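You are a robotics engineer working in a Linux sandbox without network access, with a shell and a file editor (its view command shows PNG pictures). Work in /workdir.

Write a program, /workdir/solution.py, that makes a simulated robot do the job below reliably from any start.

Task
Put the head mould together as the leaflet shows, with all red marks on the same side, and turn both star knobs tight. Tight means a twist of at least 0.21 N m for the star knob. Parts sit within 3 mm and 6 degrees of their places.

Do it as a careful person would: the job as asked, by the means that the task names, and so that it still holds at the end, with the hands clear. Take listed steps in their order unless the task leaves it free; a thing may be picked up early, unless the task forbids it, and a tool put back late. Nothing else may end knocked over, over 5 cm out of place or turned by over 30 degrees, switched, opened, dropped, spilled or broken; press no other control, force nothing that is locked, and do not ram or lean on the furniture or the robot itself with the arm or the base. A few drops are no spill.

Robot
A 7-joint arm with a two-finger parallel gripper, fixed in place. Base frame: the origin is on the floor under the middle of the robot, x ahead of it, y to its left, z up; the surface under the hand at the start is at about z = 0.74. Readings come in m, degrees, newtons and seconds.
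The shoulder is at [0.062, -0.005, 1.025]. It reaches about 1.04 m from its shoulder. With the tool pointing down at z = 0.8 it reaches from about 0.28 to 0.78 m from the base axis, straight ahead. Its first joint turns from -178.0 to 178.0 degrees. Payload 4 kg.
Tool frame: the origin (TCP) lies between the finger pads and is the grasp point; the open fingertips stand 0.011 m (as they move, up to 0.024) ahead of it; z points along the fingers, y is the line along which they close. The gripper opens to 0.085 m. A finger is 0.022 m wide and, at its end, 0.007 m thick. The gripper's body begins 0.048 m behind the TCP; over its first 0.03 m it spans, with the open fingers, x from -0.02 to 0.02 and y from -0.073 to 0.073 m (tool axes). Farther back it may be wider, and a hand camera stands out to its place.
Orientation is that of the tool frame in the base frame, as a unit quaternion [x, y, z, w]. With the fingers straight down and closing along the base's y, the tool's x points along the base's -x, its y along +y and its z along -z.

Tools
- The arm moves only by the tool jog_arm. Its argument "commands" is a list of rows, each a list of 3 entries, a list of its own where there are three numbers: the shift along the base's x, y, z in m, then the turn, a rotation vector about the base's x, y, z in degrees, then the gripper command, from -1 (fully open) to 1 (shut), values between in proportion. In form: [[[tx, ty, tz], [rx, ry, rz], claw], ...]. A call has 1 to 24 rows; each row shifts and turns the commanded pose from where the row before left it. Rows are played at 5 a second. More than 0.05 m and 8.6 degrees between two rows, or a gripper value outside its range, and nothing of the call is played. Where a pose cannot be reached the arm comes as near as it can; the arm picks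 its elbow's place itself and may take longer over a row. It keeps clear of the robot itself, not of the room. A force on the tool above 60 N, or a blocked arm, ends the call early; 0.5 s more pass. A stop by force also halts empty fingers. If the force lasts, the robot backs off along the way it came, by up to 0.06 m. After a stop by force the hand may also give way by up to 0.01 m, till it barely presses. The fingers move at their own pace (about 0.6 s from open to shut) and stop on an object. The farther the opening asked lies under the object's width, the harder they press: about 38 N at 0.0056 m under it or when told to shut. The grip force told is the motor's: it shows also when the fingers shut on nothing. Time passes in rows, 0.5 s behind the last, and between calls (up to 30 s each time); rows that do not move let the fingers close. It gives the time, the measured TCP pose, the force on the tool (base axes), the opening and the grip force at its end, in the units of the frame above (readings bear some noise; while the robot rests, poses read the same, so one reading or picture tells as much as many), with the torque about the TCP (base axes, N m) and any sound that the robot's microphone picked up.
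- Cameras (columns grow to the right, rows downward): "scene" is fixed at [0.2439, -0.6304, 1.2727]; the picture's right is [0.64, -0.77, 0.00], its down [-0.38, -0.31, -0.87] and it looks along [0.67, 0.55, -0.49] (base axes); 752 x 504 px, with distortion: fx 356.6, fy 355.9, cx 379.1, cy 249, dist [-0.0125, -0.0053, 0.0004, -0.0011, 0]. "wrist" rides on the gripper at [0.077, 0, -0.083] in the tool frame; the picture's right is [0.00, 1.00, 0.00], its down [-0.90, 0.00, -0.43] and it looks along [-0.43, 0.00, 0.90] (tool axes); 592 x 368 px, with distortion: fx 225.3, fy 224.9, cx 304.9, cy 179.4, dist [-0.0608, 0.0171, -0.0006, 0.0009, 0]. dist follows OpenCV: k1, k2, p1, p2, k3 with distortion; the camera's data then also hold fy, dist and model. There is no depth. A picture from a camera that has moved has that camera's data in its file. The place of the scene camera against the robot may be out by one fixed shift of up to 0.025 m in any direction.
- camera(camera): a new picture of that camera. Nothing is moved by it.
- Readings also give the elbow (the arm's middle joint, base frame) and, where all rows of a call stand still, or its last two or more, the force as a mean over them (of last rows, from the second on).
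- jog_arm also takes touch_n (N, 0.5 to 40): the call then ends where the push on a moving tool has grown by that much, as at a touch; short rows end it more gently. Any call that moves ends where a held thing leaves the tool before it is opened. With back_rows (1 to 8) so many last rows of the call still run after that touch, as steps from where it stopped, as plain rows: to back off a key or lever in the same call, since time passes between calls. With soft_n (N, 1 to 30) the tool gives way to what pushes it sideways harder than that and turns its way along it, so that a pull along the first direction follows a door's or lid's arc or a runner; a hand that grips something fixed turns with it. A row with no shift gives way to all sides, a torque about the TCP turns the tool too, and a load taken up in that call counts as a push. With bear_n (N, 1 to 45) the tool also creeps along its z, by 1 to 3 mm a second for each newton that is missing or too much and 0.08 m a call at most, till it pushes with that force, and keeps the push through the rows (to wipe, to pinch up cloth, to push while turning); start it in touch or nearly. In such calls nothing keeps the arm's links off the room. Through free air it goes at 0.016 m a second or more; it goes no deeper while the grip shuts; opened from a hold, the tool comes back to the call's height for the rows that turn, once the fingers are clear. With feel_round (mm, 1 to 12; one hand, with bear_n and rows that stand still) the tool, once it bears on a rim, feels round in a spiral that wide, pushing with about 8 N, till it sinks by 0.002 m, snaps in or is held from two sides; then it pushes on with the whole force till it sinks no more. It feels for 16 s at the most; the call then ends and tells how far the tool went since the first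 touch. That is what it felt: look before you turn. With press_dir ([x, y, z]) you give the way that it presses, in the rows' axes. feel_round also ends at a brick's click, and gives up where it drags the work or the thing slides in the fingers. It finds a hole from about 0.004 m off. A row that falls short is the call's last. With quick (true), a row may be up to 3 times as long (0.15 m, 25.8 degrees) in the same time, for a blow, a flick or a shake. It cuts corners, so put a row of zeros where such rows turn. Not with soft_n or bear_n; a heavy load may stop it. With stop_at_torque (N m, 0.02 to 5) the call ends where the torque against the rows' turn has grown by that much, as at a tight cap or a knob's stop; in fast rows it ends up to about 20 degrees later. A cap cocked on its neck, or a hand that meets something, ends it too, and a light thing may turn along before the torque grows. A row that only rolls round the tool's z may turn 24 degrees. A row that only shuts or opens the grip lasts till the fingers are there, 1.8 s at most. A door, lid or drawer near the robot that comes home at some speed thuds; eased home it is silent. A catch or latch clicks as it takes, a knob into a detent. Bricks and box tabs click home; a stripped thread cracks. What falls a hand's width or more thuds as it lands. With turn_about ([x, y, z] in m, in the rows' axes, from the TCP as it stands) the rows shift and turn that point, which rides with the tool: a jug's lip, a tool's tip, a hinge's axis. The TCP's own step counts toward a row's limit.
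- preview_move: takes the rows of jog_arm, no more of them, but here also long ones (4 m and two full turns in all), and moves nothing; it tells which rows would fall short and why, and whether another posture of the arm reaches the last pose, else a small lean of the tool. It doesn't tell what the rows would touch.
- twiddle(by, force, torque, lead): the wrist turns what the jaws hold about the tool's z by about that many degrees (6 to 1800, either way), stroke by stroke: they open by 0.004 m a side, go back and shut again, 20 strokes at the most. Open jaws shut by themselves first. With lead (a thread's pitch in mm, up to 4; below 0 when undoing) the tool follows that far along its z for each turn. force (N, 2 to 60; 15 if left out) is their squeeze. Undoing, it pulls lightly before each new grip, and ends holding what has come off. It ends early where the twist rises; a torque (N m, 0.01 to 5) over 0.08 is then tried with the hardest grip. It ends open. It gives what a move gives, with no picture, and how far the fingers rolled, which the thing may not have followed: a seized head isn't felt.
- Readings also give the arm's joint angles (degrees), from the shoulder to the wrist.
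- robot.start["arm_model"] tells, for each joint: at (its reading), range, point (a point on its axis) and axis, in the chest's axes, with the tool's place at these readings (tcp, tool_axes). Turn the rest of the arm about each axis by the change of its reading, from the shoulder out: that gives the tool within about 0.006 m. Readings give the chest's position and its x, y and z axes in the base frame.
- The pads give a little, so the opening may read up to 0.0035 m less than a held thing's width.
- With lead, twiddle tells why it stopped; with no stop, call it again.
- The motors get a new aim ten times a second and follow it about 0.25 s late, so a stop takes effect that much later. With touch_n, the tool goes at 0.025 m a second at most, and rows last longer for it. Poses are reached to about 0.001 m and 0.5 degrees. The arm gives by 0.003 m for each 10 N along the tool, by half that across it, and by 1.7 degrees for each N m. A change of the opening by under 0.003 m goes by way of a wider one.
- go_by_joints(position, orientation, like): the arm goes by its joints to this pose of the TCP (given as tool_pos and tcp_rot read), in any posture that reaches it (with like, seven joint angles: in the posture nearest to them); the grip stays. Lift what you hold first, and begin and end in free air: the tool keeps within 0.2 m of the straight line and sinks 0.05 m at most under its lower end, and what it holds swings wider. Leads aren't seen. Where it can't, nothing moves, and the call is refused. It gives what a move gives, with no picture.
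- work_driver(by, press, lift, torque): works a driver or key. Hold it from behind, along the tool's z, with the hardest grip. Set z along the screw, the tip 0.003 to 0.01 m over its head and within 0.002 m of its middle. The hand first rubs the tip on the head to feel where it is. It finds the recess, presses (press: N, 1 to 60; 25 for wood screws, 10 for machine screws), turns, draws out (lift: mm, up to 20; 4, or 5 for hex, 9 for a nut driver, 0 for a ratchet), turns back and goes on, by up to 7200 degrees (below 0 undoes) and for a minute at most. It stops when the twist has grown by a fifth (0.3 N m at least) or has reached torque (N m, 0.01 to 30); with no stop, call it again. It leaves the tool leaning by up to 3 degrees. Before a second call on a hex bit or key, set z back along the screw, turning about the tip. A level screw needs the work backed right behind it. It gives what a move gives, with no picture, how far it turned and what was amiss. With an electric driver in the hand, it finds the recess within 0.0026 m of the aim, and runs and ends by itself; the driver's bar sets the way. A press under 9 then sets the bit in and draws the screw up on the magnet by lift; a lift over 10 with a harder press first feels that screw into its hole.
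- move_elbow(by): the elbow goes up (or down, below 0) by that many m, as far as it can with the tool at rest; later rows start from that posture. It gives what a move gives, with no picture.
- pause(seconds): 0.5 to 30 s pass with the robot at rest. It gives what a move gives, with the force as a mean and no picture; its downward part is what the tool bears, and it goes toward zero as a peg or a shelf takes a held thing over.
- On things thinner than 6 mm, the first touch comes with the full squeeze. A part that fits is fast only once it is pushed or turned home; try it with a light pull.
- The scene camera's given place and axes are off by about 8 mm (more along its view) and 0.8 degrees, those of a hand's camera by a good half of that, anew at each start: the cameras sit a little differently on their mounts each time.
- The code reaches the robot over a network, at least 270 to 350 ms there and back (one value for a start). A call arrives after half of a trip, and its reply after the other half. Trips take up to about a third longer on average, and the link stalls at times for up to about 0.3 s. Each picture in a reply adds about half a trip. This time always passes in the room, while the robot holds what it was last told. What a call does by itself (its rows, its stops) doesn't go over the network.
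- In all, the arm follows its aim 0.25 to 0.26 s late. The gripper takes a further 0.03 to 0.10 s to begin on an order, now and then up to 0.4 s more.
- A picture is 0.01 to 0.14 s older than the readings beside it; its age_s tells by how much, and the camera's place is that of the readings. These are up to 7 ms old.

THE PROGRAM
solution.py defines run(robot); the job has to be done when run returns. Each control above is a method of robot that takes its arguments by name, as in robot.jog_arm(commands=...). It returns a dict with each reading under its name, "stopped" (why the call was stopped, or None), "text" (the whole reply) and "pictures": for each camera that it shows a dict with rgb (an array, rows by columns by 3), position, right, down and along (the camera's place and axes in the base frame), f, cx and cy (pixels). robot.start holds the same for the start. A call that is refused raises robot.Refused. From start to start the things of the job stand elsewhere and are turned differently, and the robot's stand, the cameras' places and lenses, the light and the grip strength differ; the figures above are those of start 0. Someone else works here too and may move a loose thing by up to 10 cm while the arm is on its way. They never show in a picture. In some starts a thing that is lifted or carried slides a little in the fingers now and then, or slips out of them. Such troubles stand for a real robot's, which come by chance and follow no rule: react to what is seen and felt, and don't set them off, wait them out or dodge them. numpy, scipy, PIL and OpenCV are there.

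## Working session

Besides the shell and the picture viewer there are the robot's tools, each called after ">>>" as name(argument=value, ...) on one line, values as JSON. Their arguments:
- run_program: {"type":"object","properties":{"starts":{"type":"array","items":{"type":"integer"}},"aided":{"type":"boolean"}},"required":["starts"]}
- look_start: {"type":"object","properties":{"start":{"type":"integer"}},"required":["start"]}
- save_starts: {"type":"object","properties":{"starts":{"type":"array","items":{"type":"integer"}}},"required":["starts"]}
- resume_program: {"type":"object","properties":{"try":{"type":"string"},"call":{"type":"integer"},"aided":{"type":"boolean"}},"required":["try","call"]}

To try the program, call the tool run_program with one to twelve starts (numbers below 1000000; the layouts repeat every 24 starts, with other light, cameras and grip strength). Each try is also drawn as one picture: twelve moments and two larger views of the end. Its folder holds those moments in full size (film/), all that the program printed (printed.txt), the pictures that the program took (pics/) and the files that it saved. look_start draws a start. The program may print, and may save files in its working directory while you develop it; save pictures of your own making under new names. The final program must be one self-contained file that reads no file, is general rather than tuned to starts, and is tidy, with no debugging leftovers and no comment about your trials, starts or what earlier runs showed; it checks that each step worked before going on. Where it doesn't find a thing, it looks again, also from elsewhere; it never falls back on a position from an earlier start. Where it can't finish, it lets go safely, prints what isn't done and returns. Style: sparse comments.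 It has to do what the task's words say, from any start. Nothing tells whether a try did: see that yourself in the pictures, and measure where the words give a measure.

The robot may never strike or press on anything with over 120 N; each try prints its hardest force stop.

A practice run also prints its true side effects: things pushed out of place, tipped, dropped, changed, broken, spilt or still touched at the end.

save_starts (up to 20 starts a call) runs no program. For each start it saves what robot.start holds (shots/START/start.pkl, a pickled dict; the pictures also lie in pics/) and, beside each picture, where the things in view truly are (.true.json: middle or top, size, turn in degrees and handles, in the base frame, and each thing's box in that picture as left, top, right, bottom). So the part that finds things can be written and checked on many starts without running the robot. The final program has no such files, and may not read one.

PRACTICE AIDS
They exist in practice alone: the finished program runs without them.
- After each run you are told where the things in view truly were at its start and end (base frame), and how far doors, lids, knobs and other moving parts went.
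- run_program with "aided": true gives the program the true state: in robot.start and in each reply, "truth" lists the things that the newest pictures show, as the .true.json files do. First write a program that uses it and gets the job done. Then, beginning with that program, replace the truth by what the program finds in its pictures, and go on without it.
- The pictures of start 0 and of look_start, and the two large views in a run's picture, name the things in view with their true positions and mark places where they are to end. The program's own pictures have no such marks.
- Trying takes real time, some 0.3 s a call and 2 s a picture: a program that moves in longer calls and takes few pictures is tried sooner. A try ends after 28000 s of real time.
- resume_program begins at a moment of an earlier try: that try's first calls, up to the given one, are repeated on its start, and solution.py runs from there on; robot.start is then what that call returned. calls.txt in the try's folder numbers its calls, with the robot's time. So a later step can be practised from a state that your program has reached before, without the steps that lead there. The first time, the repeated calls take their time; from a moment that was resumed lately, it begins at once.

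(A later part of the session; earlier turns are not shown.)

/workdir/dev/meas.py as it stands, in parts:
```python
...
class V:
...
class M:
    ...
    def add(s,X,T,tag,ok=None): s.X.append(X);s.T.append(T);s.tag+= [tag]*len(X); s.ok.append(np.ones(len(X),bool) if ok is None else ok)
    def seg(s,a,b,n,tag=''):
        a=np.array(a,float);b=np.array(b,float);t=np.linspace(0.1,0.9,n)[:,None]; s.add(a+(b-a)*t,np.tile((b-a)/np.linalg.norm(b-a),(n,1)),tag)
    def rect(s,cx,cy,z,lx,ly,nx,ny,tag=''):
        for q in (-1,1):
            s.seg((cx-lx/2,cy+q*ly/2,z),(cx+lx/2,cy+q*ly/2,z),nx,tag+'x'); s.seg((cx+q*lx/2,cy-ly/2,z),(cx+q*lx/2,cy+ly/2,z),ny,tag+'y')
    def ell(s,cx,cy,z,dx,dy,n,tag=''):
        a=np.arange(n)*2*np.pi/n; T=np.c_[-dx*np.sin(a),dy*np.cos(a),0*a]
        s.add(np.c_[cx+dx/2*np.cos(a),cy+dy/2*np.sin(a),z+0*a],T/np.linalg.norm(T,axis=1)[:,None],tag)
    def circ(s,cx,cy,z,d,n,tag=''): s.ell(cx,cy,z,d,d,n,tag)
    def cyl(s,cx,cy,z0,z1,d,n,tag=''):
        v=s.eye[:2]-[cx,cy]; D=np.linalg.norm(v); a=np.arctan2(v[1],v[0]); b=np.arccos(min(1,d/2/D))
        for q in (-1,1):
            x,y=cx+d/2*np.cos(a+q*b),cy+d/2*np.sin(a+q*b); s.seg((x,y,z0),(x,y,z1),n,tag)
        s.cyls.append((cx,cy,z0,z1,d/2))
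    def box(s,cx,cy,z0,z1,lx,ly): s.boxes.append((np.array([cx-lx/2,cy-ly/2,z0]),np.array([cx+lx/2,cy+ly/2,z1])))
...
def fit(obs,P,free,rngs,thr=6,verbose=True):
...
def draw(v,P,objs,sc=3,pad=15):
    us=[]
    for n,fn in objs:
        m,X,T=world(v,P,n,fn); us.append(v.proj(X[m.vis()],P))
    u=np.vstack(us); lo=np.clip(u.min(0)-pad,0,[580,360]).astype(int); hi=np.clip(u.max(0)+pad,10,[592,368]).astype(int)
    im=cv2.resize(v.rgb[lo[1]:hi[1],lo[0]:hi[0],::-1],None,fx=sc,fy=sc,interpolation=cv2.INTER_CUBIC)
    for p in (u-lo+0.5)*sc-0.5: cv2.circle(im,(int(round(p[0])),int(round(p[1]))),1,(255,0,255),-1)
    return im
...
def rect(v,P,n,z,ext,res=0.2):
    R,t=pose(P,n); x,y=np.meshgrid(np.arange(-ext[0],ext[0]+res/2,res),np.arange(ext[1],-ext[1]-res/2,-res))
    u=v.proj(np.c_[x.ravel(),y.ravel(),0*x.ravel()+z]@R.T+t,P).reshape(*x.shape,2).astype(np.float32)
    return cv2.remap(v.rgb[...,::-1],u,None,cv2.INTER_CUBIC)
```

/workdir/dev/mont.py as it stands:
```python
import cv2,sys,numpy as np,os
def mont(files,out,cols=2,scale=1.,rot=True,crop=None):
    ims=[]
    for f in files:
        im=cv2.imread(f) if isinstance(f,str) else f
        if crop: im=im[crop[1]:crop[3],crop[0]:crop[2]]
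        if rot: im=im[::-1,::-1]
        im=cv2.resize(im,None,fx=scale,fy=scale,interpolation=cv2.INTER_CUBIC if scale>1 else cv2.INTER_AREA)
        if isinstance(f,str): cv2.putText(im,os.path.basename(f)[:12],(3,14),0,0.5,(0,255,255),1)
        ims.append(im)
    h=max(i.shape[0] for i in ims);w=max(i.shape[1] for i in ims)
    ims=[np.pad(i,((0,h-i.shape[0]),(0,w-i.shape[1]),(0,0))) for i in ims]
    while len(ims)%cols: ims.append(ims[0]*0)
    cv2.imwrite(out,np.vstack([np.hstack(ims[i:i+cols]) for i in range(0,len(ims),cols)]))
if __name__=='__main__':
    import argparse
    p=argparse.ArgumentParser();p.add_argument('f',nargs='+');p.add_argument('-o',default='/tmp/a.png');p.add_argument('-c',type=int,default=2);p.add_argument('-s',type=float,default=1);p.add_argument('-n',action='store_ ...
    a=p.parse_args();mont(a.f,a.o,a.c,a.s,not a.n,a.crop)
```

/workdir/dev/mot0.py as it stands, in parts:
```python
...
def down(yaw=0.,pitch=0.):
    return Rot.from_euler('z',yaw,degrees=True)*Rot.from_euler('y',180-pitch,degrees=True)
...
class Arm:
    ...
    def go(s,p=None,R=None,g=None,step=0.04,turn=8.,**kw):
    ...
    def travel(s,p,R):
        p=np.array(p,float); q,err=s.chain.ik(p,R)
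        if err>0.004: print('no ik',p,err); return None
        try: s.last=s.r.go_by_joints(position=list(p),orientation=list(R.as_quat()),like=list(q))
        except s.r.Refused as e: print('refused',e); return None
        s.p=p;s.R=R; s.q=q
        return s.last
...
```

View /tmp/b.png

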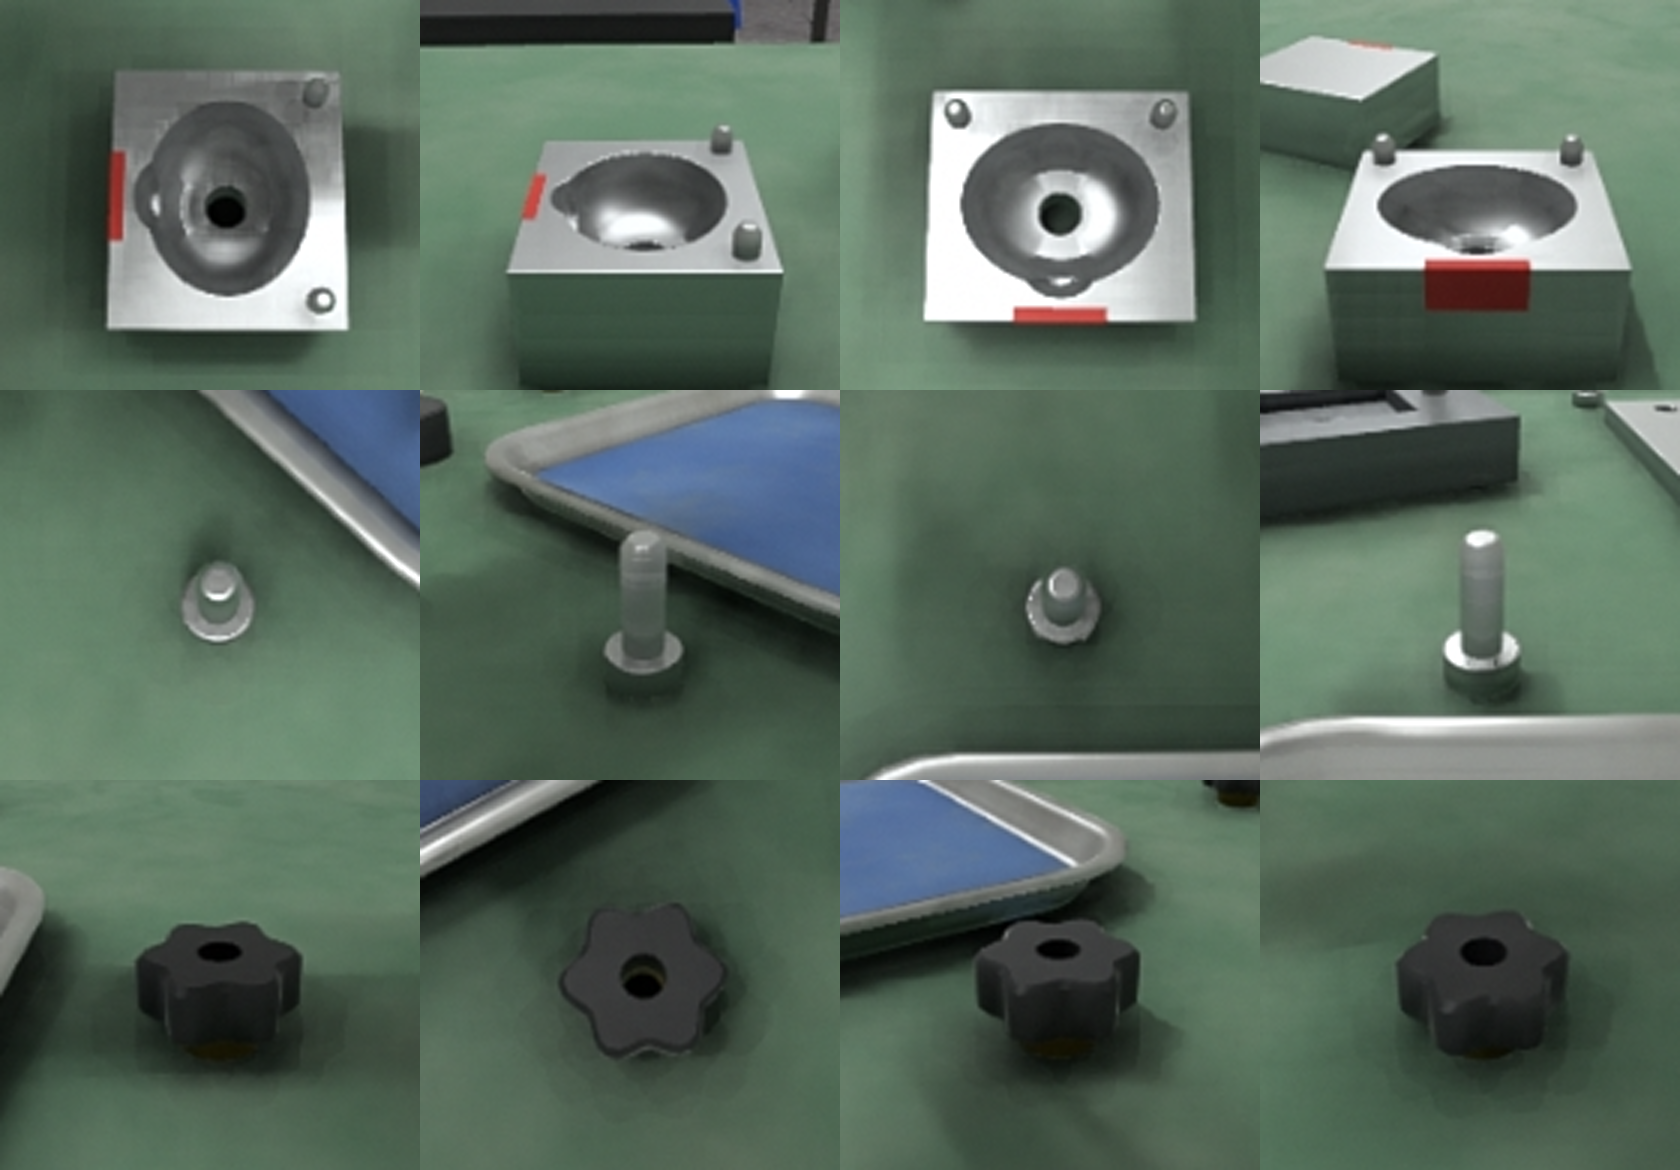

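```bash
cd /workdir/dev; cat > m3.py <<'E'
from meas import *
from mont import mont
import warnings; warnings.simplefilter('ignore')
l=pickle.load(open('../runs/006_start8/log.pkl','rb')); vs=[V(x[5]) for x in l]
P=pickle.load(open('P8b.pkl','rb'))
def lower(m,P):
    m.rect(0,0,P['Lh'],P['Ll'],P['Lw'],16,14); m.box(0,0,0,P['Lh'],P['Ll'],P['Lw'])
    m.ell(0,P['cy_'],P['Lh'],P['cdx'],P['cdy'],30)
    for q in (-1,1):
        m.cyl(q*P['dx'],P['dy'],P['Lh'],P['Lh']+4,P['dd'],4); m.circ(q*P['dx'],P['dy'],P['Lh'],P['dd'],12)
        for r in (-1,1): m.seg((q*P['Ll']/2,r*P['Lw']/2,0),(q*P['Ll']/2,r*P['Lw']/2,P['Lh']),6)
    m.rect(0,-23+P['mw']/2,P['Lh'],P['ml'],P['mw'],8,2)
def upper(m,P): m.rect(0,0,P['Uh'],P['Ul'],P['Uw'],16,14)
def pin(m,P):
    m.cyl(0,0,0,P['fh'],P['fd'],3); m.circ(0,0,P['fh'],P['fd'],24); m.cyl(0,0,P['fh'],30,P['pd_'],10); m.circ(0,0,P['ph'],P['pt'],12)
def plate(m,P):
    m.rect(0,0,P['Ch'],P['Cl'],P['Cw'],40,14)
    m.circ(0,0,P['Ch'],P['Cc'],20)
    for q in (-1,1): m.circ(q*P['Cx'],0,P['Ch'],P['Ce'],20)
def bush(m,P):
    m.cyl(0,0,3,P['s0'],P['sd_'],12); m.cyl(0,0,P['s0'],P['s1'],P['sD'],5); m.circ(0,0,P['s0'],P['sD'],24);m.circ(0,0,P['s1'],P['sD'],24);m.circ(0,0,P['s2'],P['sc'],16)
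def star(m,P,z,n=72):
    a=np.arange(n)*2*np.pi/n
    f=lambda a:(P['kr']+P['k6']*np.cos(6*a)+P['k12']*np.cos(12*a))[:,None]*np.c_[np.cos(a),np.sin(a),0*a]+[0,0,z]
    T=f(a+1e-3)-f(a); T/=np.linalg.norm(T,axis=1)[:,None]; N=np.c_[T[:,1],-T[:,0],0*a]
    return f(a),T,((m.eye-f(a))*N).sum(1)>0
def knob(m,P):
    X,T,fr=star(m,P,P['kh']); m.add(X,T,'',~fr)
    X,T,fr=star(m,P,P['k0']); m.add(X,T,'',fr); m.cyls.append((0,0,P['k0'],P['kh'],12.5))
    m.circ(0,0,P['kt'],P['kd'],16); m.cyl(0,0,0,P['k0'],P['hub'],6); m.circ(0,0,0,P['hub'],30)
out=[]
for n,fn,ps,D,idx in (('L',lower,(399,164,-1),dict(Lh=26,Ll=52,Lw=46,cy_=0,cdx=38,cdy=32,dx=20,dy=17,dd=5,mw=3,ml=18),(14,15,16,17,19,21)),
  ('U',upper,(354,256,155),dict(Uh=24,Ul=52,Uw=46),(18,19,20,21)),
  ('p',pin,(575,-70,0),dict(fh=7,fd=16,pd_=8,ph=33,pt=5),(22,23,24,25)),
  ('C',plate,(665,38,-85),dict(Ch=10,Cl=176,Cw=48,Cc=12,Cx=73,Ce=11),(30,31,32,33)),
  ('s',bush,(779,43,0),dict(s0=37,s1=46,s2=47,sd_=11,sD=20,sc=10),(33,34,35,36,30)),
  ('k',knob,(636,-342,94),dict(kr=14.3,k6=1.6,k12=0.1,kh=19,k0=7,kt=19.5,kd=9,hub=16),(26,27,28))):
    P.update(D);P.update({n+'_x':ps[0],n+'_y':ps[1],n+'_a':ps[2]})
    P=fit([(vs[i],n,fn) for i in idx],P,list(D)+[n+'_x',n+'_y']+([n+'_a'] if n not in 'ps' else []),[3,2,2,1.5,1.5])
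    for i in idx[:2]:
        im=draw(vs[i],P,[(n,fn)],6 if n in 'psk' else 4,8); k=min(1,420/max(im.shape)); out.append(cv2.resize(im,None,fx=k,fy=k,interpolation=cv2.INTER_AREA))
mont(out,'/tmp/a.png',4)
E
python3 m3.py
```

```text
n 757 mad px 0.21513928973453544 per view [0.18, 0.27, 0.15, 0.2, 0.31, 0.35]
Lh=26.12±0.01, Ll=52.01±0.02, Lw=46.07±0.02, cy_=0.02±0.02, cdx=39.12±0.05, cdy=32.55±0.05, dx=20.51±0.02, dy=17.59±0.02, dd=4.75±0.02, mw=2.58±0.03, ml=17.84±0.07, L_x=399.10±0.01, L_y=163.59±0.01, L_a=-0.55±0.02
n 240 mad px 0.29754173156342284 per view [0.14, 0.36, 0.28, 0.34]
Uh=23.83±0.03, Ul=51.81±0.04, Uw=45.81±0.05, U_x=353.91±0.02, U_y=256.05±0.02, U_a=154.68±0.07
n 221 mad px 0.32374704467019877 per view [0.16, 0.33, 0.55, 0.38]
fh=7.66±0.07, fd=15.68±0.06, pd_=8.89±0.05, ph=32.88±0.08, pt=5.90±0.09, p_x=575.20±0.02, p_y=-70.25±0.03
n 504 mad px 0.2317425665607565 per view [0.19, 0.28, 0.22]
Ch=9.95±0.03, Cl=176.26±0.04, Cw=47.92±0.02, Cc=12.79±0.05, Cx=73.15±0.03, Ce=10.72±0.03, C_x=665.14±0.01, C_y=37.96±0.02, C_a=-85.23±0.01
n 316 mad px 0.3624702828069391 per view [0.44, 0.31, 0.43, 0.35]
s0=36.06±0.07, s1=46.24±0.05, s2=47.26±0.05, sd_=11.18±0.06, sD=19.74±0.05, sc=9.58±0.08, s_x=779.73±0.05, s_y=43.09±0.02
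n 222 mad px 0.4247196683334565 per view [0.29, 0.44, 0.6]
kr=13.80±0.05, k6=1.55±0.05, k12=0.08±0.05, kh=19.31±0.07, k0=7.42±0.12, kt=19.71±0.07, kd=8.16±0.13, hub=16.98±0.27, k_x=636.18±0.05, k_y=-341.71±0.04, k_a=94.36±0.31
```

View /tmp/a.png

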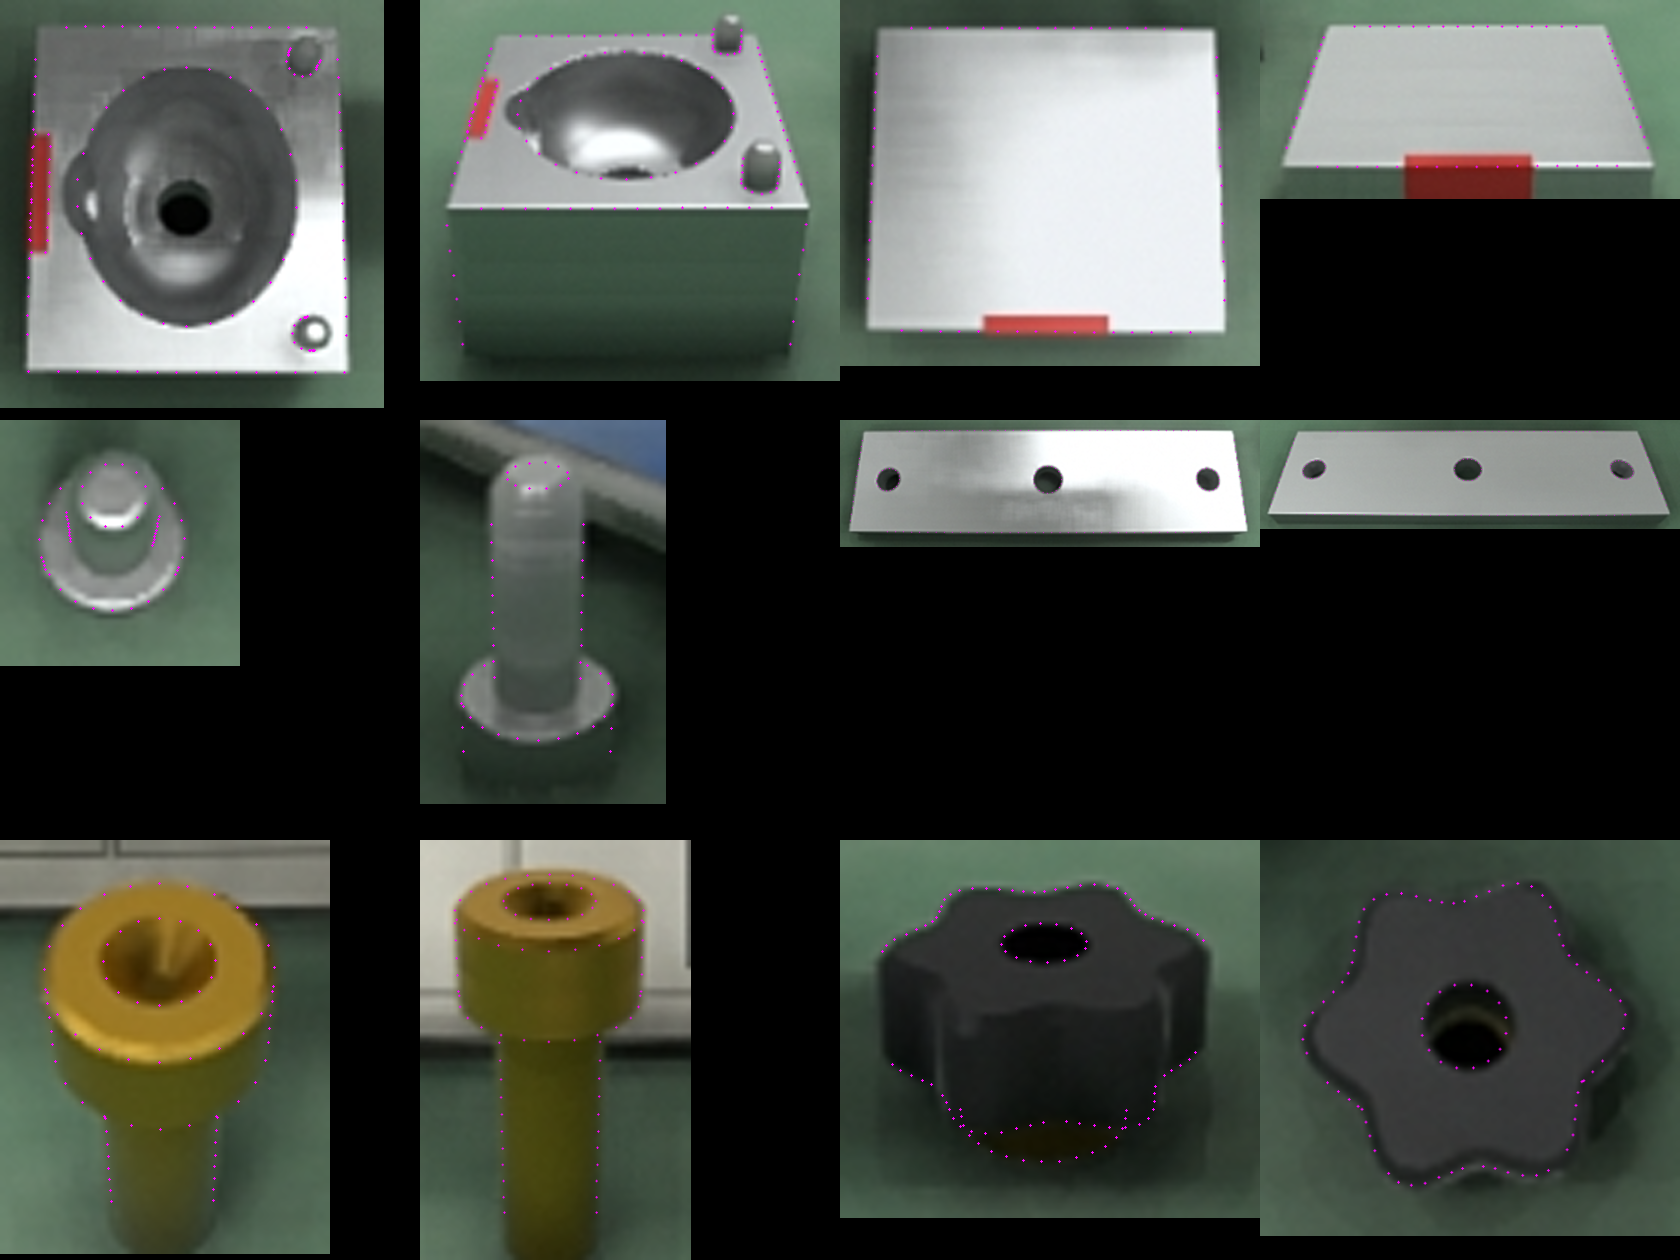

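```bash
cd /workdir; cat > dev/phys.py <<'E'
def claw(g): return float(np.clip(1-2*g/0.085,-1,1))
def ahead(g): return 0.011+(np.sqrt(0.0571**2-(g/2-0.005)**2)-0.04305)*0.925
def show(a,tag):
    r=a.last; print(tag,r['t'],np.round((r['tool_pos']-a.p)*1000,1),'z',round(r['tool_pos'][2]*1000-740,1),np.round((Rot.from_quat(r['tcp_rot'])*a.R.inv()).as_rotvec(degrees=True),2),r['contact_force'],r['torque'],r['finger_gap'],r['finger_force'],{k:v for k,v in r.items() if k not in ('text','t','tool_pos','tcp_rot','contact_force','torque','finger_gap','finger_force','joint angles','elbow',"joints allow a turn about the tool's z of",'chest position','chest axes','truth','pictures') and v})
def settle(a,p,R,n=3):
    for i in range(n):
        e=np.array(p)-a.last['tool_pos']; r=R*Rot.from_quat(a.last['tcp_rot']).inv()
        print('   settle',np.round(e*1000,1),np.round(r.as_rotvec(degrees=True),2))
        if np.linalg.norm(e[:2])<0.00015 and r.magnitude()<0.003: break
        a.last=a.r.jog_arm(commands=[[list(e),list(r.as_rotvec(degrees=True)),a.g],[[0,0,0],[0,0,0],a.g]]); a.p=a.p+e; a.R=r*a.R
LOG=[]
def snap(a,tag):
    r=a.r.camera(camera='wrist'); LOG.append((tag,{k:v for k,v in a.last.items() if k!='pictures'},r['pictures']['wrist'],r.get('truth')))
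def pick(a,xy,zf,yaw,w,tip):
    z=zf+tip+ahead(w); R=down(yaw)
    a.go([a.p[0],a.p[1],0.93]); a.travel([*xy,0.93],R); a.go([*xy,z+0.04],g=claw(w+0.025)); snap(a,'pre'); a.go([*xy,z],step=0.015); settle(a,[*xy,z],R)
    snap(a,'open'); a.go(g=claw(w+0.006)); a.go(g=1); show(a,'grip'); snap(a,'grip'); a.go([*xy,0.93],step=0.025); show(a,'lift'); snap(a,'lift')
def place(a,xy,zf,yaw,w,tip,depth):
    z=zf+tip+ahead(w); R=down(yaw)
    a.travel([*xy,0.93],R); show(a,'carry'); a.go([*xy,z+depth+0.005],step=0.025); settle(a,[*xy,z+depth+0.005],R,4); snap(a,'over')
    a.go(a.p-[0,0,depth+0.009],step=0.003,touch_n=5); show(a,f'seat (want {z*1000-740:.1f})'); snap(a,'seat')
    a.go(a.p-[0,0,0.003]); show(a,'press');a.go(a.p+[0,0,0.003]);
    a.go(g=claw(w+0.012)); show(a,'rel'); a.go([*xy,0.90],step=0.025); snap(a,'after')
def run(robot):
    a=Arm(robot); by=-159.33; ex=np.array([np.cos(np.radians(by)),np.sin(np.radians(by))]); B=np.array([0.49067,0.04779])
    pick(a,(0.5752,-0.07025),0.74,180,0.009,0.012); place(a,B+0.033*ex,0.75,by,0.009,0.012,0.008)
    pick(a,(0.631,0.154),0.74,90,0.009,0.012); place(a,B-0.033*ex,0.75,by,0.009,0.012,0.008)
    pick(a,(0.3991,0.16359),0.74,-0.55,0.046,0.011); place(a,B+0.033*ex,0.758,by,0.046,0.011,0.026)
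    pick(a,(0.580,0.347),0.744,-98,0.046,0.011); place(a,B-0.033*ex,0.758,by,0.046,0.011,0.026)
    pick(a,(0.35391,0.25605),0.74,154.68,0.046,0.005); place(a,B+0.033*ex,0.784,by,0.046,0.005,0.007)
    pickle.dump(LOG,open('log.pkl','wb'))
E
cat dev/mot0.py dev/phys.py > solution.py
```

```text
(no output)
```

>>> run_program(starts=[8], aided=true)

```text
start 8: the program ran to its end; ended at 210 s after 140 calls; force stops 0; side effects: none; picture: runs/007_start8/film.png
truly, at the start (base frame, m): mould base middle [0.491, 0.048, 0.785], turned -159.0 degrees; core pin middle [0.631, 0.154, 0.756], turned 85.0 degrees; lower mould block middle [0.58, 0.347, 0.76], turned -98.0 degrees; upper mould block middle [0.354, 0.256, 0.752], turned 155.0 degrees; core pin middle [0.575, -0.07, 0.756], turned -75.0 degrees; lower mould block middle [0.399, 0.164, 0.756], turned -1.0 degrees; upper mould block middle [0.766, 0.254, 0.752], turned 56.0 degrees; clamp plate middle [0.665, 0.038, 0.745], turned -85.0 degrees; sprue bush middle [0.779, 0.043, 0.763], turned 180.0 degrees; star knob middle [0.797, -0.226, 0.75], turned -164.0 degrees; star knob middle [0.636, -0.342, 0.75], turned 94.0 degrees; block tray middle [0.62, 0.305, 0.748], turned -90.0 degrees; pin tray middle [0.61, -0.2, 0.748], turned -90.0 degrees
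truly, at the end (base frame, m): mould base middle [0.491, 0.048, 0.785], turned -159.0 degrees; core pin middle [0.521, 0.06, 0.766], turned -165.0 degrees; lower mould block middle [0.521, 0.06, 0.774], turned -160.0 degrees; upper mould block middle [0.46, 0.036, 0.796], turned -159.0 degrees; lower mould block middle [0.46, 0.036, 0.774], turned -159.0 degrees; upper mould block middle [0.766, 0.254, 0.752], turned 56.0 degrees; clamp plate middle [0.665, 0.038, 0.745], turned -85.0 degrees; sprue bush middle [0.779, 0.043, 0.763], turned 180.0 degrees; star knob middle [0.797, -0.226, 0.75], turned -164.0 degrees; star knob middle [0.636, -0.342, 0.75], turned 94.0 degrees; pin tray middle [0.61, -0.2, 0.748], turned -90.0 degrees; block tray middle [0.62, 0.305, 0.748], turned -90.0 degrees; drilled block middle [0.75, -0.11, 0.75], turned -90.0 degrees
0.046 33.8 {}
   settle [-0.2  0.4  0.5] [-0.23 -0.04 -0.06]
   settle [ 0.  -0.2 -0.3] [ 0.23  0.04 -0.06]
   settle [ 0.  -0.1  0. ] [ 0.23  0.04 -0.06]
   settle [-0.2 -0.1 -0.6] [-0.45 -0.08 -0.06]
STOP stopped in row 12: the force on the tool changed by as much as was asked; the commanded pose now lies on the row's line, as far along as the tool got []
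seat (want 50.3) 162.7 [0. 0. 0.] z 50.7 [0. 0. 0.] [0.9, -0.1, 1.0] [0.02, 0.03, 0.0] 0.046 33.6 {'stopped': "stopped in row 12: the force on the tool changed by as much as was asked; the commanded pose now lies on the row's line, as far along as the tool got", 'stopped in row 12': "the force on the tool changed by as much as was asked; the commanded pose now lies on the row's line, as far along as the tool got"}
press 164.3 [0. 0. 3.] z 50.7 [ 0.11  0.02 -0.  ] [-0.6, -1.1, 5.1] [0.06, 0.08, -0.02] 0.046 33.5 {}
rel 166.5 [0. 0. 0.] z 50.7 [-0.   -0.   -0.56] [0.5, 1.6, 0.4] [-0.02, -0.01, 0.02] 0.0582 0.1 {'mean force': [0.09, -0.19, 0.41]}
   settle [ 0.2 -0.7 -0.3] [ 0.14  0.09 -0.03]
   settle [-0.2  0.6  0.7] [ 0.14  0.09 -0.03]
   settle [ 0.4 -0.1 -0.5] [-0.19 -0.31 -0.03]
grip 185.7 [0.3 0.8 0.6] z 26.8 [ 0.09 -0.14  0.1 ] [-0.7, -1.3, 0.5] [-0.03, 0.06, 0.01] 0.0461 33.4 {'mean force': [-0.26, 0.01, 0.36]}
lift 188.5 [-0.6 -0.5  0.1] z 190.1 [ 0.09 -0.14  0.1 ] [1.0, -0.4, -1.3] [0.0, -0.02, 0.0] 0.0461 33.9 {}
carry 194.1 [-0.4  0.2 -0.2] z 189.8 [-0.15  0.2  -0.16] [-0.1, 0.6, -0.9] [0.02, 0.01, 0.0] 0.0461 33.4 {}
   settle [ 0.5 -0.3 -1.6] [ 0.15 -0.2   0.16]
   settle [ 0.5 -0.2  1. ] [-0.23 -0.04 -0.31]
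   settle [-0.6  0.6  0.4] [0.03 0.47 0.16]
   settle [ 0.2  0.  -0.4] [ 0.15 -0.2   0.16]
STOP stopped in row 6: the force on the tool changed by as much as was asked; the commanded pose now lies on the row's line, as far along as the tool got []
seat (want 70.3) 203.5 [0. 0. 0.] z 71.1 [0. 0. 0.] [-0.3, -1.2, 0.5] [-0.05, 0.0, 0.0] 0.0461 33.4 {'stopped': "stopped in row 6: the force on the tool changed by as much as was asked; the commanded pose now lies on the row's line, as far along as the tool got", 'stopped in row 6': "the force on the tool changed by as much as was asked; the commanded pose now lies on the row's line, as far along as the tool got"}
press 205.0 [0.1 0.1 2.9] z 71.0 [-0.11 -0.02 -0.11] [-1.5, 0.0, 4.1] [-0.09, -0.03, -0.02] 0.0461 33.8 {}
rel 207.3 [0.1 0.1 0. ] z 71.1 [0. 0. 0.] [0.0, -0.1, -0.3] [0.03, -0.02, 0.02] 0.0585 0.1 {'mean force': [0.19, -0.1, -0.18]}
```

```bash
cd /workdir; cut -c1-260 runs/007_start8/printed.txt | head -62
```

```text
   settle [ 0.7 -0.5  0.6] [-0.11 -0.34 -0.  ]
   settle [ 0.1 -0.2 -0.9] [ 0.23  0.23 -0.  ]
   settle [ 0.1 -0.1  0.5] [ 0.23  0.23 -0.  ]
grip 19.0 [-0.6  0.5 -0.5] z 35.7 [ 0.11 -0.    0.12] [1.0, -0.4, 0.0] [-0.03, 0.02, 0.01] 0.009 33.8 {'mean force': [-0.23, 0.02, 0.03]}
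lift 21.7 [-0.3 -0.7  1.2] z 191.2 [ 0.11 -0.11  0.12] [-0.9, 0.6, -0.1] [-0.01, -0.01, 0.01] 0.009 33.6 {}
carry 24.3 [-0.3  0.3  0.1] z 190.1 [-0.11 -0.02  0.06] [0.8, 1.3, -0.3] [-0.02, 0.02, 0.02] 0.009 33.9 {}
   settle [ 0.2 -0.2  0.9] [ 0.11  0.02 -0.06]
   settle [ 0.1 -0.7 -0.6] [ 0.11  0.02 -0.06]
   settle [ 0.3  1.  -0. ] [ 0.11  0.02 -0.06]
   settle [-0.5  0.2 -0.2] [ 0.11  0.02 -0.06]
STOP stopped in row 6: the force on the tool changed by as much as was asked; the commanded pose now lies on the row's line, as far along as the tool got []
seat (want 46.0) 33.9 [0. 0. 0.] z 45.8 [0. 0. 0.] [0.4, -0.9, 0.4] [-0.01, -0.02, 0.04] 0.009 33.4 {'stopped': "stopped in row 6: the force on the tool changed by as much as was asked; the commanded pose now lies on the row's line, as far along as the tool go
press 35.4 [0.2 0.1 2.9] z 45.7 [0. 0. 0.] [-2.3, -0.1, 7.9] [0.0, 0.04, 0.02] 0.009 33.4 {}
rel 37.7 [0.3 0.1 0. ] z 45.8 [ 0.    0.   -0.56] [0.6, 0.1, 0.1] [-0.01, 0.02, 0.03] 0.0215 0.0 {'mean force': [0.1, -0.15, 0.04]}
   settle [-0.2 -0.1  0.8] [-0.08 -0.08 -0.16]
   settle [-0.5 -0.2 -0.9] [-0.16  0.   -0.16]
   settle [1.  0.1 0.2] [-0.16  0.    0.32]
grip 58.1 [-0.2  0.  -0.1] z 36.0 [0.16 0.   0.16] [0.2, 0.1, -0.3] [-0.01, -0.02, 0.0] 0.009 33.7 {'mean force': [-0.04, 0.16, 0.08]}
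lift 60.8 [ 0.2 -0.6  1.2] z 191.2 [ 0.08 -0.08  0.16] [0.0, -1.0, 0.5] [0.01, 0.01, 0.01] 0.009 33.5 {}
carry 68.2 [-0.2 -0.1  0. ] z 190.0 [ 0.02 -0.11 -0.05] [0.6, 0.1, 0.1] [0.03, -0.01, 0.01] 0.009 33.7 {}
   settle [ 0.5  0.2 -0.1] [-0.02  0.11  0.05]
   settle [-0.2 -0.8 -0.3] [-0.02  0.11  0.05]
   settle [-0.5  0.9 -0.2] [-0.02  0.11  0.05]
   settle [-0.1 -0.9 -0.2] [ 0.08 -0.45  0.05]
STOP stopped in row 6: the force on the tool changed by as much as was asked; the commanded pose now lies on the row's line, as far along as the tool got []
seat (want 46.0) 77.9 [0. 0. 0.] z 46.0 [0. 0. 0.] [0.0, 0.7, 0.4] [0.03, 0.03, 0.02] 0.009 34.4 {'stopped': "stopped in row 6: the force on the tool changed by as much as was asked; the commanded pose now lies on the row's line, as far along as the tool got",
press 79.4 [ 0.  -0.1  3. ] z 46.0 [ 0.02 -0.11  0.11] [-0.1, 1.4, 5.5] [0.02, 0.03, 0.01] 0.009 33.8 {}
rel 81.7 [-0.5 -1.   0.1] z 46.1 [-0.38  0.16  0.11] [1.0, -0.7, -0.1] [0.0, 0.01, -0.03] 0.0213 0.1 {'mean force': [0.06, 0.54, 0.17]}
   settle [-0.2  0.1  0. ] [ 0.23 -0.    0.02]
   settle [-0.4 -0.1  0.1] [ 0.23 -0.    0.02]
   settle [ 0.7 -0.   0. ] [-0.46 -0.11  0.02]
grip 103.6 [-0.5  0.   0.1] z 32.5 [-0.11  0.   -0.09] [0.1, -0.2, 0.7] [0.02, 0.0, 0.01] 0.0462 34.4 {'mean force': [0.13, -0.21, 0.31]}
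lift 106.3 [ 0.  -1.   1.2] z 191.2 [-0.11  0.   -0.09] [0.6, -1.0, -1.3] [0.02, 0.02, -0.03] 0.0462 33.7 {}
carry 114.8 [-0.1 -0.   0.2] z 190.2 [0.09 0.13 0.06] [0.8, -0.7, -1.1] [0.0, 0.01, -0.02] 0.0462 34.2 {}
   settle [ 0.1 -0.2 -0.1] [-0.09 -0.13 -0.06]
   settle [-0.4 -0.1  0.3] [ 0.07  0.25 -0.18]
   settle [ 0.6  0.5 -0.3] [-0.09 -0.13  0.39]
   settle [ 0.2 -0.3  0.4] [-0.2  -0.15 -0.06]
STOP stopped in row 11: the force on the tool changed by as much as was asked; the commanded pose now lies on the row's line, as far along as the tool got []
seat (want 50.3) 125.1 [0. 0. 0.] z 55.6 [0. 0. 0.] [0.4, 1.2, 0.6] [0.06, 0.03, -0.02] 0.0462 33.8 {'stopped': "stopped in row 11: the force on the tool changed by as much as was asked; the commanded pose now lies on the row's line, as far along as the tool g
press 126.6 [0.1 0.  2.9] z 55.5 [0.09 0.13 0.11] [-2.7, 0.7, 4.9] [0.04, 0.16, -0.04] 0.0462 33.4 {}
rel 128.9 [ 0.9 -0.1  0. ] z 55.6 [-0.31  0.41 -0.  ] [-0.5, 0.3, -0.4] [-0.04, -0.03, -0.02] 0.0583 0.0 {'mean force': [-0.28, 0.16, -0.38]}
   settle [-0.6 -0.2  0. ] [ 0.16 -0.01  0.19]
   settle [ 0.7 -0.1 -0.1] [ 0.16 -0.01 -0.3 ]
   settle [-0.3  0.8  0. ] [-0.39  0.27  0.19]
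grip 146.1 [ 0.2 -0.1  0.5] z 36.7 [ 0.08 -0.09  0.22] [-1.0, -1.3, -0.3] [-0.01, -0.06, -0.03] 0.046 33.8 {'mean force': [0.32, 0.05, 0.21]}
lift 148.8 [ 0.1 -0.4 -0.2] z 189.8 [ 0.24 -0.1   0.22] [-1.1, 0.1, -2.0] [0.01, 0.02, 0.01] 0.046 33.7 {}
carry 152.1 [ 0.6 -0.4  0.6] z 190.6 [ 0.23  0.04 -0.05] [-0.1, -1.7, -1.7] [0.01, 0.03, -0.05] 0.046 33.8 {}
   settle [-0.2  0.4  0.5] [-0.23 -0.04 -0.06]
   settle [ 0.  -0.2 -0.3] [ 0.23  0.04 -0.06]
   settle [ 0.  -0.1  0. ] [ 0.23  0.04 -0.06]
   settle [-0.2 -0.1 -0.6] [-0.45 -0.08 -0.06]
STOP stopped in row 12: the force on the tool changed by as much as was asked; the commanded pose now lies on the row's line, as far along as the tool got []
seat (want 50.3) 162.7 [0. 0. 0.] z 50.7 [0. 0. 0.] [0.9, -0.1, 1.0] [0.02, 0.03, 0.0] 0.046 33.6 {'stopped': "stopped in row 12: the force on the tool changed by as much as was asked; the commanded pose now lies on the row's line, as far along as the tool got
press 164.3 [0. 0. 3.] z 50.7 [ 0.11  0.02 -0.  ] [-0.6, -1.1, 5.1] [0.06, 0.08, -0.02] 0.046 33.5 {}
rel 166.5 [0. 0. 0.] z 50.7 [-0.   -0.   -0.56] [0.5, 1.6, 0.4] [-0.02, -0.01, 0.02] 0.0582 0.1 {'mean force': [0.09, -0.19, 0.41]}
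   settle [ 0.2 -0.7 -0.3] [ 0.14  0.09 -0.03]
   settle [-0.2  0.6  0.7] [ 0.14  0.09 -0.03]
   settle [ 0.4 -0.1 -0.5] [-0.19 -0.31 -0.03]
grip 185.7 [0.3 0.8 0.6] z 26.8 [ 0.09 -0.14  0.1 ] [-0.7, -1.3, 0.5] [-0.03, 0.06, 0.01] 0.0461 33.4 {'mean force': [-0.26, 0.01, 0.36]}
lift 188.5 [-0.6 -0.5  0.1] z 190.1 [ 0.09 -0.14  0.1 ] [1.0, -0.4, -1.3] [0.0, -0.02, 0.0] 0.0461 33.9 {}
carry 194.1 [-0.4  0.2 -0.2] z 189.8 [-0.15  0.2  -0.16] [-0.1, 0.6, -0.9] [0.02, 0.01, 0.0] 0.0461 33.4 {}
```

```bash
cd /workdir; python3 -c "
import pickle,sys,numpy as np
sys.path.insert(0,'dev')
from mont import mont
l=pickle.load(open('runs/007_start8/log.pkl','rb'))
for i,(tag,r,p,t) in enumerate(l):
    x=min(t,key=lambda x:np.linalg.norm(np.array(x['centre'])-r['tool_pos']))
    if tag in('grip','lift','over','seat'):print(i,tag,x['name'],np.round((np.array(x['centre'])-r['tool_pos'])*1000,1),x['yaw'],x['tilt'])
mont([l[i][2]['rgb'][...,::-1] for i in (0,2,4,14,16,18,19,30,32)],'/tmp/a.png',3,1)
"
cat dev/mot0.py > solution.py; cat >> solution.py <<'E'
def run(robot):
    np.set_printoptions(linewidth=200,suppress=True)
    a=Arm(robot); R=down(-150); p=np.array([0.52,0.06,0.88]); a.travel(p+[0,0,.05],R); a.go(p); rng=np.random.default_rng(0)
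    def err(): return np.r_[(a.last['tool_pos']-p)*1000,(Rot.from_quat(a.last['tcp_rot'])*R.inv()).as_rotvec(degrees=True)]
    for ax in range(2):
        o=[]
        for k in list(range(1,9))+list(range(7,-9,-1))+list(range(-7,1)):
            a.go(p+np.eye(3)[ax]*k*0.00025); o.append(err())
        print(np.round(np.array(o).T[:3],1))
    def rows(pts,**kw):
        d=np.diff(pts,axis=0); a.last=robot.jog_arm(commands=[[list(x[:3]/1000),list(x[3:]),-1] for x in d],**kw)
    for name in ('fast','slow','vslow','dither','down','downslow'):
        o=[];o2=[]
        for i in range(8):
            v=rng.normal(size=6); v*=np.array([5,5,5,2,2,2])
            if name[:4]=='down': v=np.array([0,0,15,0,0,0.])
            rows([0*v,v])
            if name=='fast': rows([v,0*v])
            if name in('slow','down'): rows(np.linspace(v,0*v,6))
            if name in('vslow','downslow'): rows(np.linspace(v,0*v,20))
            if name=='dither': rows([v*0.8**k*np.cos(k*np.pi/3) for k in range(18)]+[0*v])
            o.append(err()); a.last=robot.pause(seconds=1.5); o2.append(err())
        print(name,'mean',np.mean(o,0).round(2),'sd',np.std(o,0).round(2),'later',np.mean(o2,0).round(2),np.std(o2,0).round(2))
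    rows([0*v,v]);o=[]
    for k in range(15):
        rows([v/15,0*v]);o.append(err())
    print(np.round(np.array(o).T,1))
E
```

```text
2 grip core pin [ -0.5   0.4 -18.7] -74.0 0
3 lift core pin [ -0.9   0.  -20.2] -74.0 0
4 over core pin [ -0.4  -0.2 -19.1] -54.0 1
5 seat core pin [ -1.    0.3 -18.8] -54.0 1
9 grip core pin [ -0.1   0.2 -19. ] 85.0 0
10 lift core pin [ -0.2  -0.4 -20.2] 85.0 0
11 over core pin [ -0.1   0.2 -19.9] -165.0 0
12 seat core pin [ -0.1  -0.4 -19. ] -165.0 0
16 grip lower mould block [  0.3   0.4 -16.5] -1.0 0
17 lift lower mould block [  0.9   0.4 -17.2] -1.0 0
18 over lower mould block [ -0.5  -0.3 -21.7] -159.0 0
19 seat lower mould block [ -0.2  -0.3 -21.6] -159.0 0
23 grip lower mould block [  0.   -0.4 -16.7] -98.0 0
24 lift lower mould block [ -0.1  -0.6 -16.8] -98.0 0
25 over lower mould block [ -0.5  -0.7 -17. ] -159.0 0
26 seat lower mould block [ -0.6   0.2 -16.7] -159.0 0
30 grip upper mould block [ -0.6   0.4 -14.8] 155.0 0
31 lift upper mould block [ -0.3   0.5 -14.1] 155.0 1
32 over upper mould block [ -1.   -0.2 -14.3] -159.0 0
33 seat upper mould block [ -0.2  -0.3 -15.1] -159.0 0
```

>>> run_program(starts=[8])

```text
start 8: the program ran to its end; ended at 400 s after 226 calls; force stops 0; side effects: none; picture: runs/008_start8/film.png
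truly, at the start (base frame, m): mould base middle [0.491, 0.048, 0.785], turned -159.0 degrees; core pin middle [0.631, 0.154, 0.756], turned 85.0 degrees; lower mould block middle [0.58, 0.347, 0.76], turned -98.0 degrees; upper mould block middle [0.354, 0.256, 0.752], turned 155.0 degrees; core pin middle [0.575, -0.07, 0.756], turned -75.0 degrees; lower mould block middle [0.399, 0.164, 0.756], turned -1.0 degrees; upper mould block middle [0.766, 0.254, 0.752], turned 56.0 degrees; clamp plate middle [0.665, 0.038, 0.745], turned -85.0 degrees; sprue bush middle [0.779, 0.043, 0.763], turned 180.0 degrees; star knob middle [0.797, -0.226, 0.75], turned -164.0 degrees; star knob middle [0.636, -0.342, 0.75], turned 94.0 degrees; block tray middle [0.62, 0.305, 0.748], turned -90.0 degrees; pin tray middle [0.61, -0.2, 0.748], turned -90.0 degrees
truly, at the end (base frame, m): mould base middle [0.491, 0.048, 0.785], turned -159.0 degrees; core pin middle [0.631, 0.154, 0.756], turned 85.0 degrees; lower mould block middle [0.58, 0.347, 0.76], turned -98.0 degrees; upper mould block middle [0.354, 0.256, 0.752], turned 155.0 degrees; core pin middle [0.575, -0.07, 0.756], turned -75.0 degrees; lower mould block middle [0.399, 0.164, 0.756], turned -1.0 degrees; upper mould block middle [0.766, 0.254, 0.752], turned 56.0 degrees; clamp plate middle [0.665, 0.038, 0.745], turned -85.0 degrees; sprue bush middle [0.779, 0.043, 0.763], turned 180.0 degrees; star knob middle [0.797, -0.226, 0.75], turned -164.0 degrees; star knob middle [0.636, -0.342, 0.75], turned 94.0 degrees; block tray middle [0.62, 0.305, 0.748], turned -90.0 degrees; pin tray middle [0.61, -0.2, 0.748], turned -90.0 degrees; drilled block middle [0.75, -0.11, 0.75], turned -90.0 degrees;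 leaflet middle [0.919, 0.05, 0.873], turned -90.0 degrees
[[ 0.   0.   0.   0.8  0.9  0.9  0.9  1.7  1.7  0.9  0.9  0.9  0.9  0.9  0.9  0.9 -0.1 -0.3  0.  -0.5 -0.5 -1.6 -1.5 -1.6 -1.6 -1.6 -1.5 -1.6 -0.7 -0.7 -0.7 -0.7]
 [-0.1 -0.1 -0.1  0.   0.   0.   0.  -0.7 -0.6  0.1  0.   0.   0.   0.   0.   0.   0.5 -0.3  0.2 -0.7 -0.7  0.   0.   0.   0.   0.   0.   0.   0.  -0.1 -0.1 -0.1]
 [-0.1  0.   0.  -0.1  0.4  0.3  0.3  0.2  0.2  0.3  0.4  0.3  0.3  0.3  0.3  0.3  0.3 -0.1  0.1  0.1  0.2 -0.1  0.  -0.1 -0.1 -0.1 -0.1 -0.1 -0.1  0.3  0.3  0.3]]
[[-0.7 -0.1 -0.1 -0.1  0.2  0.4  0.4  0.4  0.4  0.4  0.4 -0.1 -0.2 -0.2 -0.2  0.3  0.3  0.3  0.3 -0.5 -0.5 -0.5 -0.5  0.2  0.1 -0.3 -0.2 -0.2  0.2  0.2  0.2  0.2]
 [-0.1  1.   0.9  0.9  1.2  1.8  1.8  1.8  1.8  1.8  1.8  0.7  0.8  0.8  0.8 -0.6 -0.6 -0.6 -0.6 -1.4 -1.3 -1.3 -1.3 -2.9 -2.8 -1.3 -1.4 -1.4 -0.5 -0.6 -0.6 -0.6]
 [ 0.3  0.3  0.3  0.3  0.5  0.1  0.2  0.2  0.2  0.2  0.2  0.3  0.3  0.3  0.3  0.3  0.3  0.3  0.3  0.3  0.4  0.3  0.3  0.3  0.2  0.3  0.4  0.4  0.2  0.2  0.2  0.2]]
fast mean [ 0.32  0.15  0.19  0.01 -0.16  0.12] sd [0.25 0.25 0.29 0.12 0.14 0.07] later [ 0.25  0.25  0.12  0.05 -0.12  0.11] [0.31 0.19 0.25 0.16 0.15 0.1 ]
slow mean [-0.29  0.44  0.34 -0.09  0.05  0.06] sd [0.28 0.42 0.43 0.09 0.16 0.18] later [-0.35  0.5   0.34 -0.09  0.05  0.06] [0.33 0.33 0.38 0.09 0.16 0.17]
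vslow mean [ 0.05  2.03  1.85 -0.21  0.11  0.17] sd [0.23 0.66 0.63 0.18 0.08 0.18] later [ 0.09  2.03  1.85 -0.2   0.09  0.17] [0.24 0.67 0.61 0.17 0.07 0.14]
dither mean [ 0.1   2.46  0.94 -0.04 -0.08  0.05] sd [0.38 0.24 0.25 0.08 0.13 0.09] later [ 0.1   2.45  0.95 -0.04 -0.08  0.05] [0.38 0.24 0.24 0.08 0.13 0.09]
down mean [-0.34  2.51  0.85 -0.03  0.11  0.13] sd [0.3  0.33 0.44 0.   0.   0.  ] later [-0.33  2.53  1.05 -0.03  0.11  0.13] [0.35 0.34 0.38 0.   0.   0.  ]
downslow mean [-0.14  2.64  0.28 -0.03  0.11  0.13] sd [0.18 0.28 0.51 0.   0.   0.  ] later [-0.08  2.63  0.14 -0.03  0.11  0.13] [0.17 0.25 0.6  0.   0.   0.  ]
[[-0.6 -0.6 -0.5 -0.5 -0.8  0.4 -0.7 -0.8 -0.9 -0.6 -0.3 -0.2 -0.1 -0.2 -0.2]
 [ 2.6  2.7  2.4  2.6  2.4  1.8  2.5  2.6  2.5  2.9  2.9  2.7  2.7  2.7  2.6]
 [13.2 12.3 11.1 10.3  9.2  8.1  7.1  6.   5.2  4.5  3.4  2.4  1.7  0.5 -0.6]
 [-0.  -0.  -0.  -0.  -0.  -0.  -0.  -0.  -0.  -0.  -0.  -0.  -0.  -0.  -0. ]
 [ 0.1  0.1  0.1  0.1  0.1  0.1  0.1  0.1  0.1  0.1  0.1  0.1  0.1  0.1  0.1]
 [ 0.1  0.1  0.1  0.1  0.1  0.1  0.1  0.1  0.1  0.1  0.1  0.1  0.1  0.1  0.1]]
```

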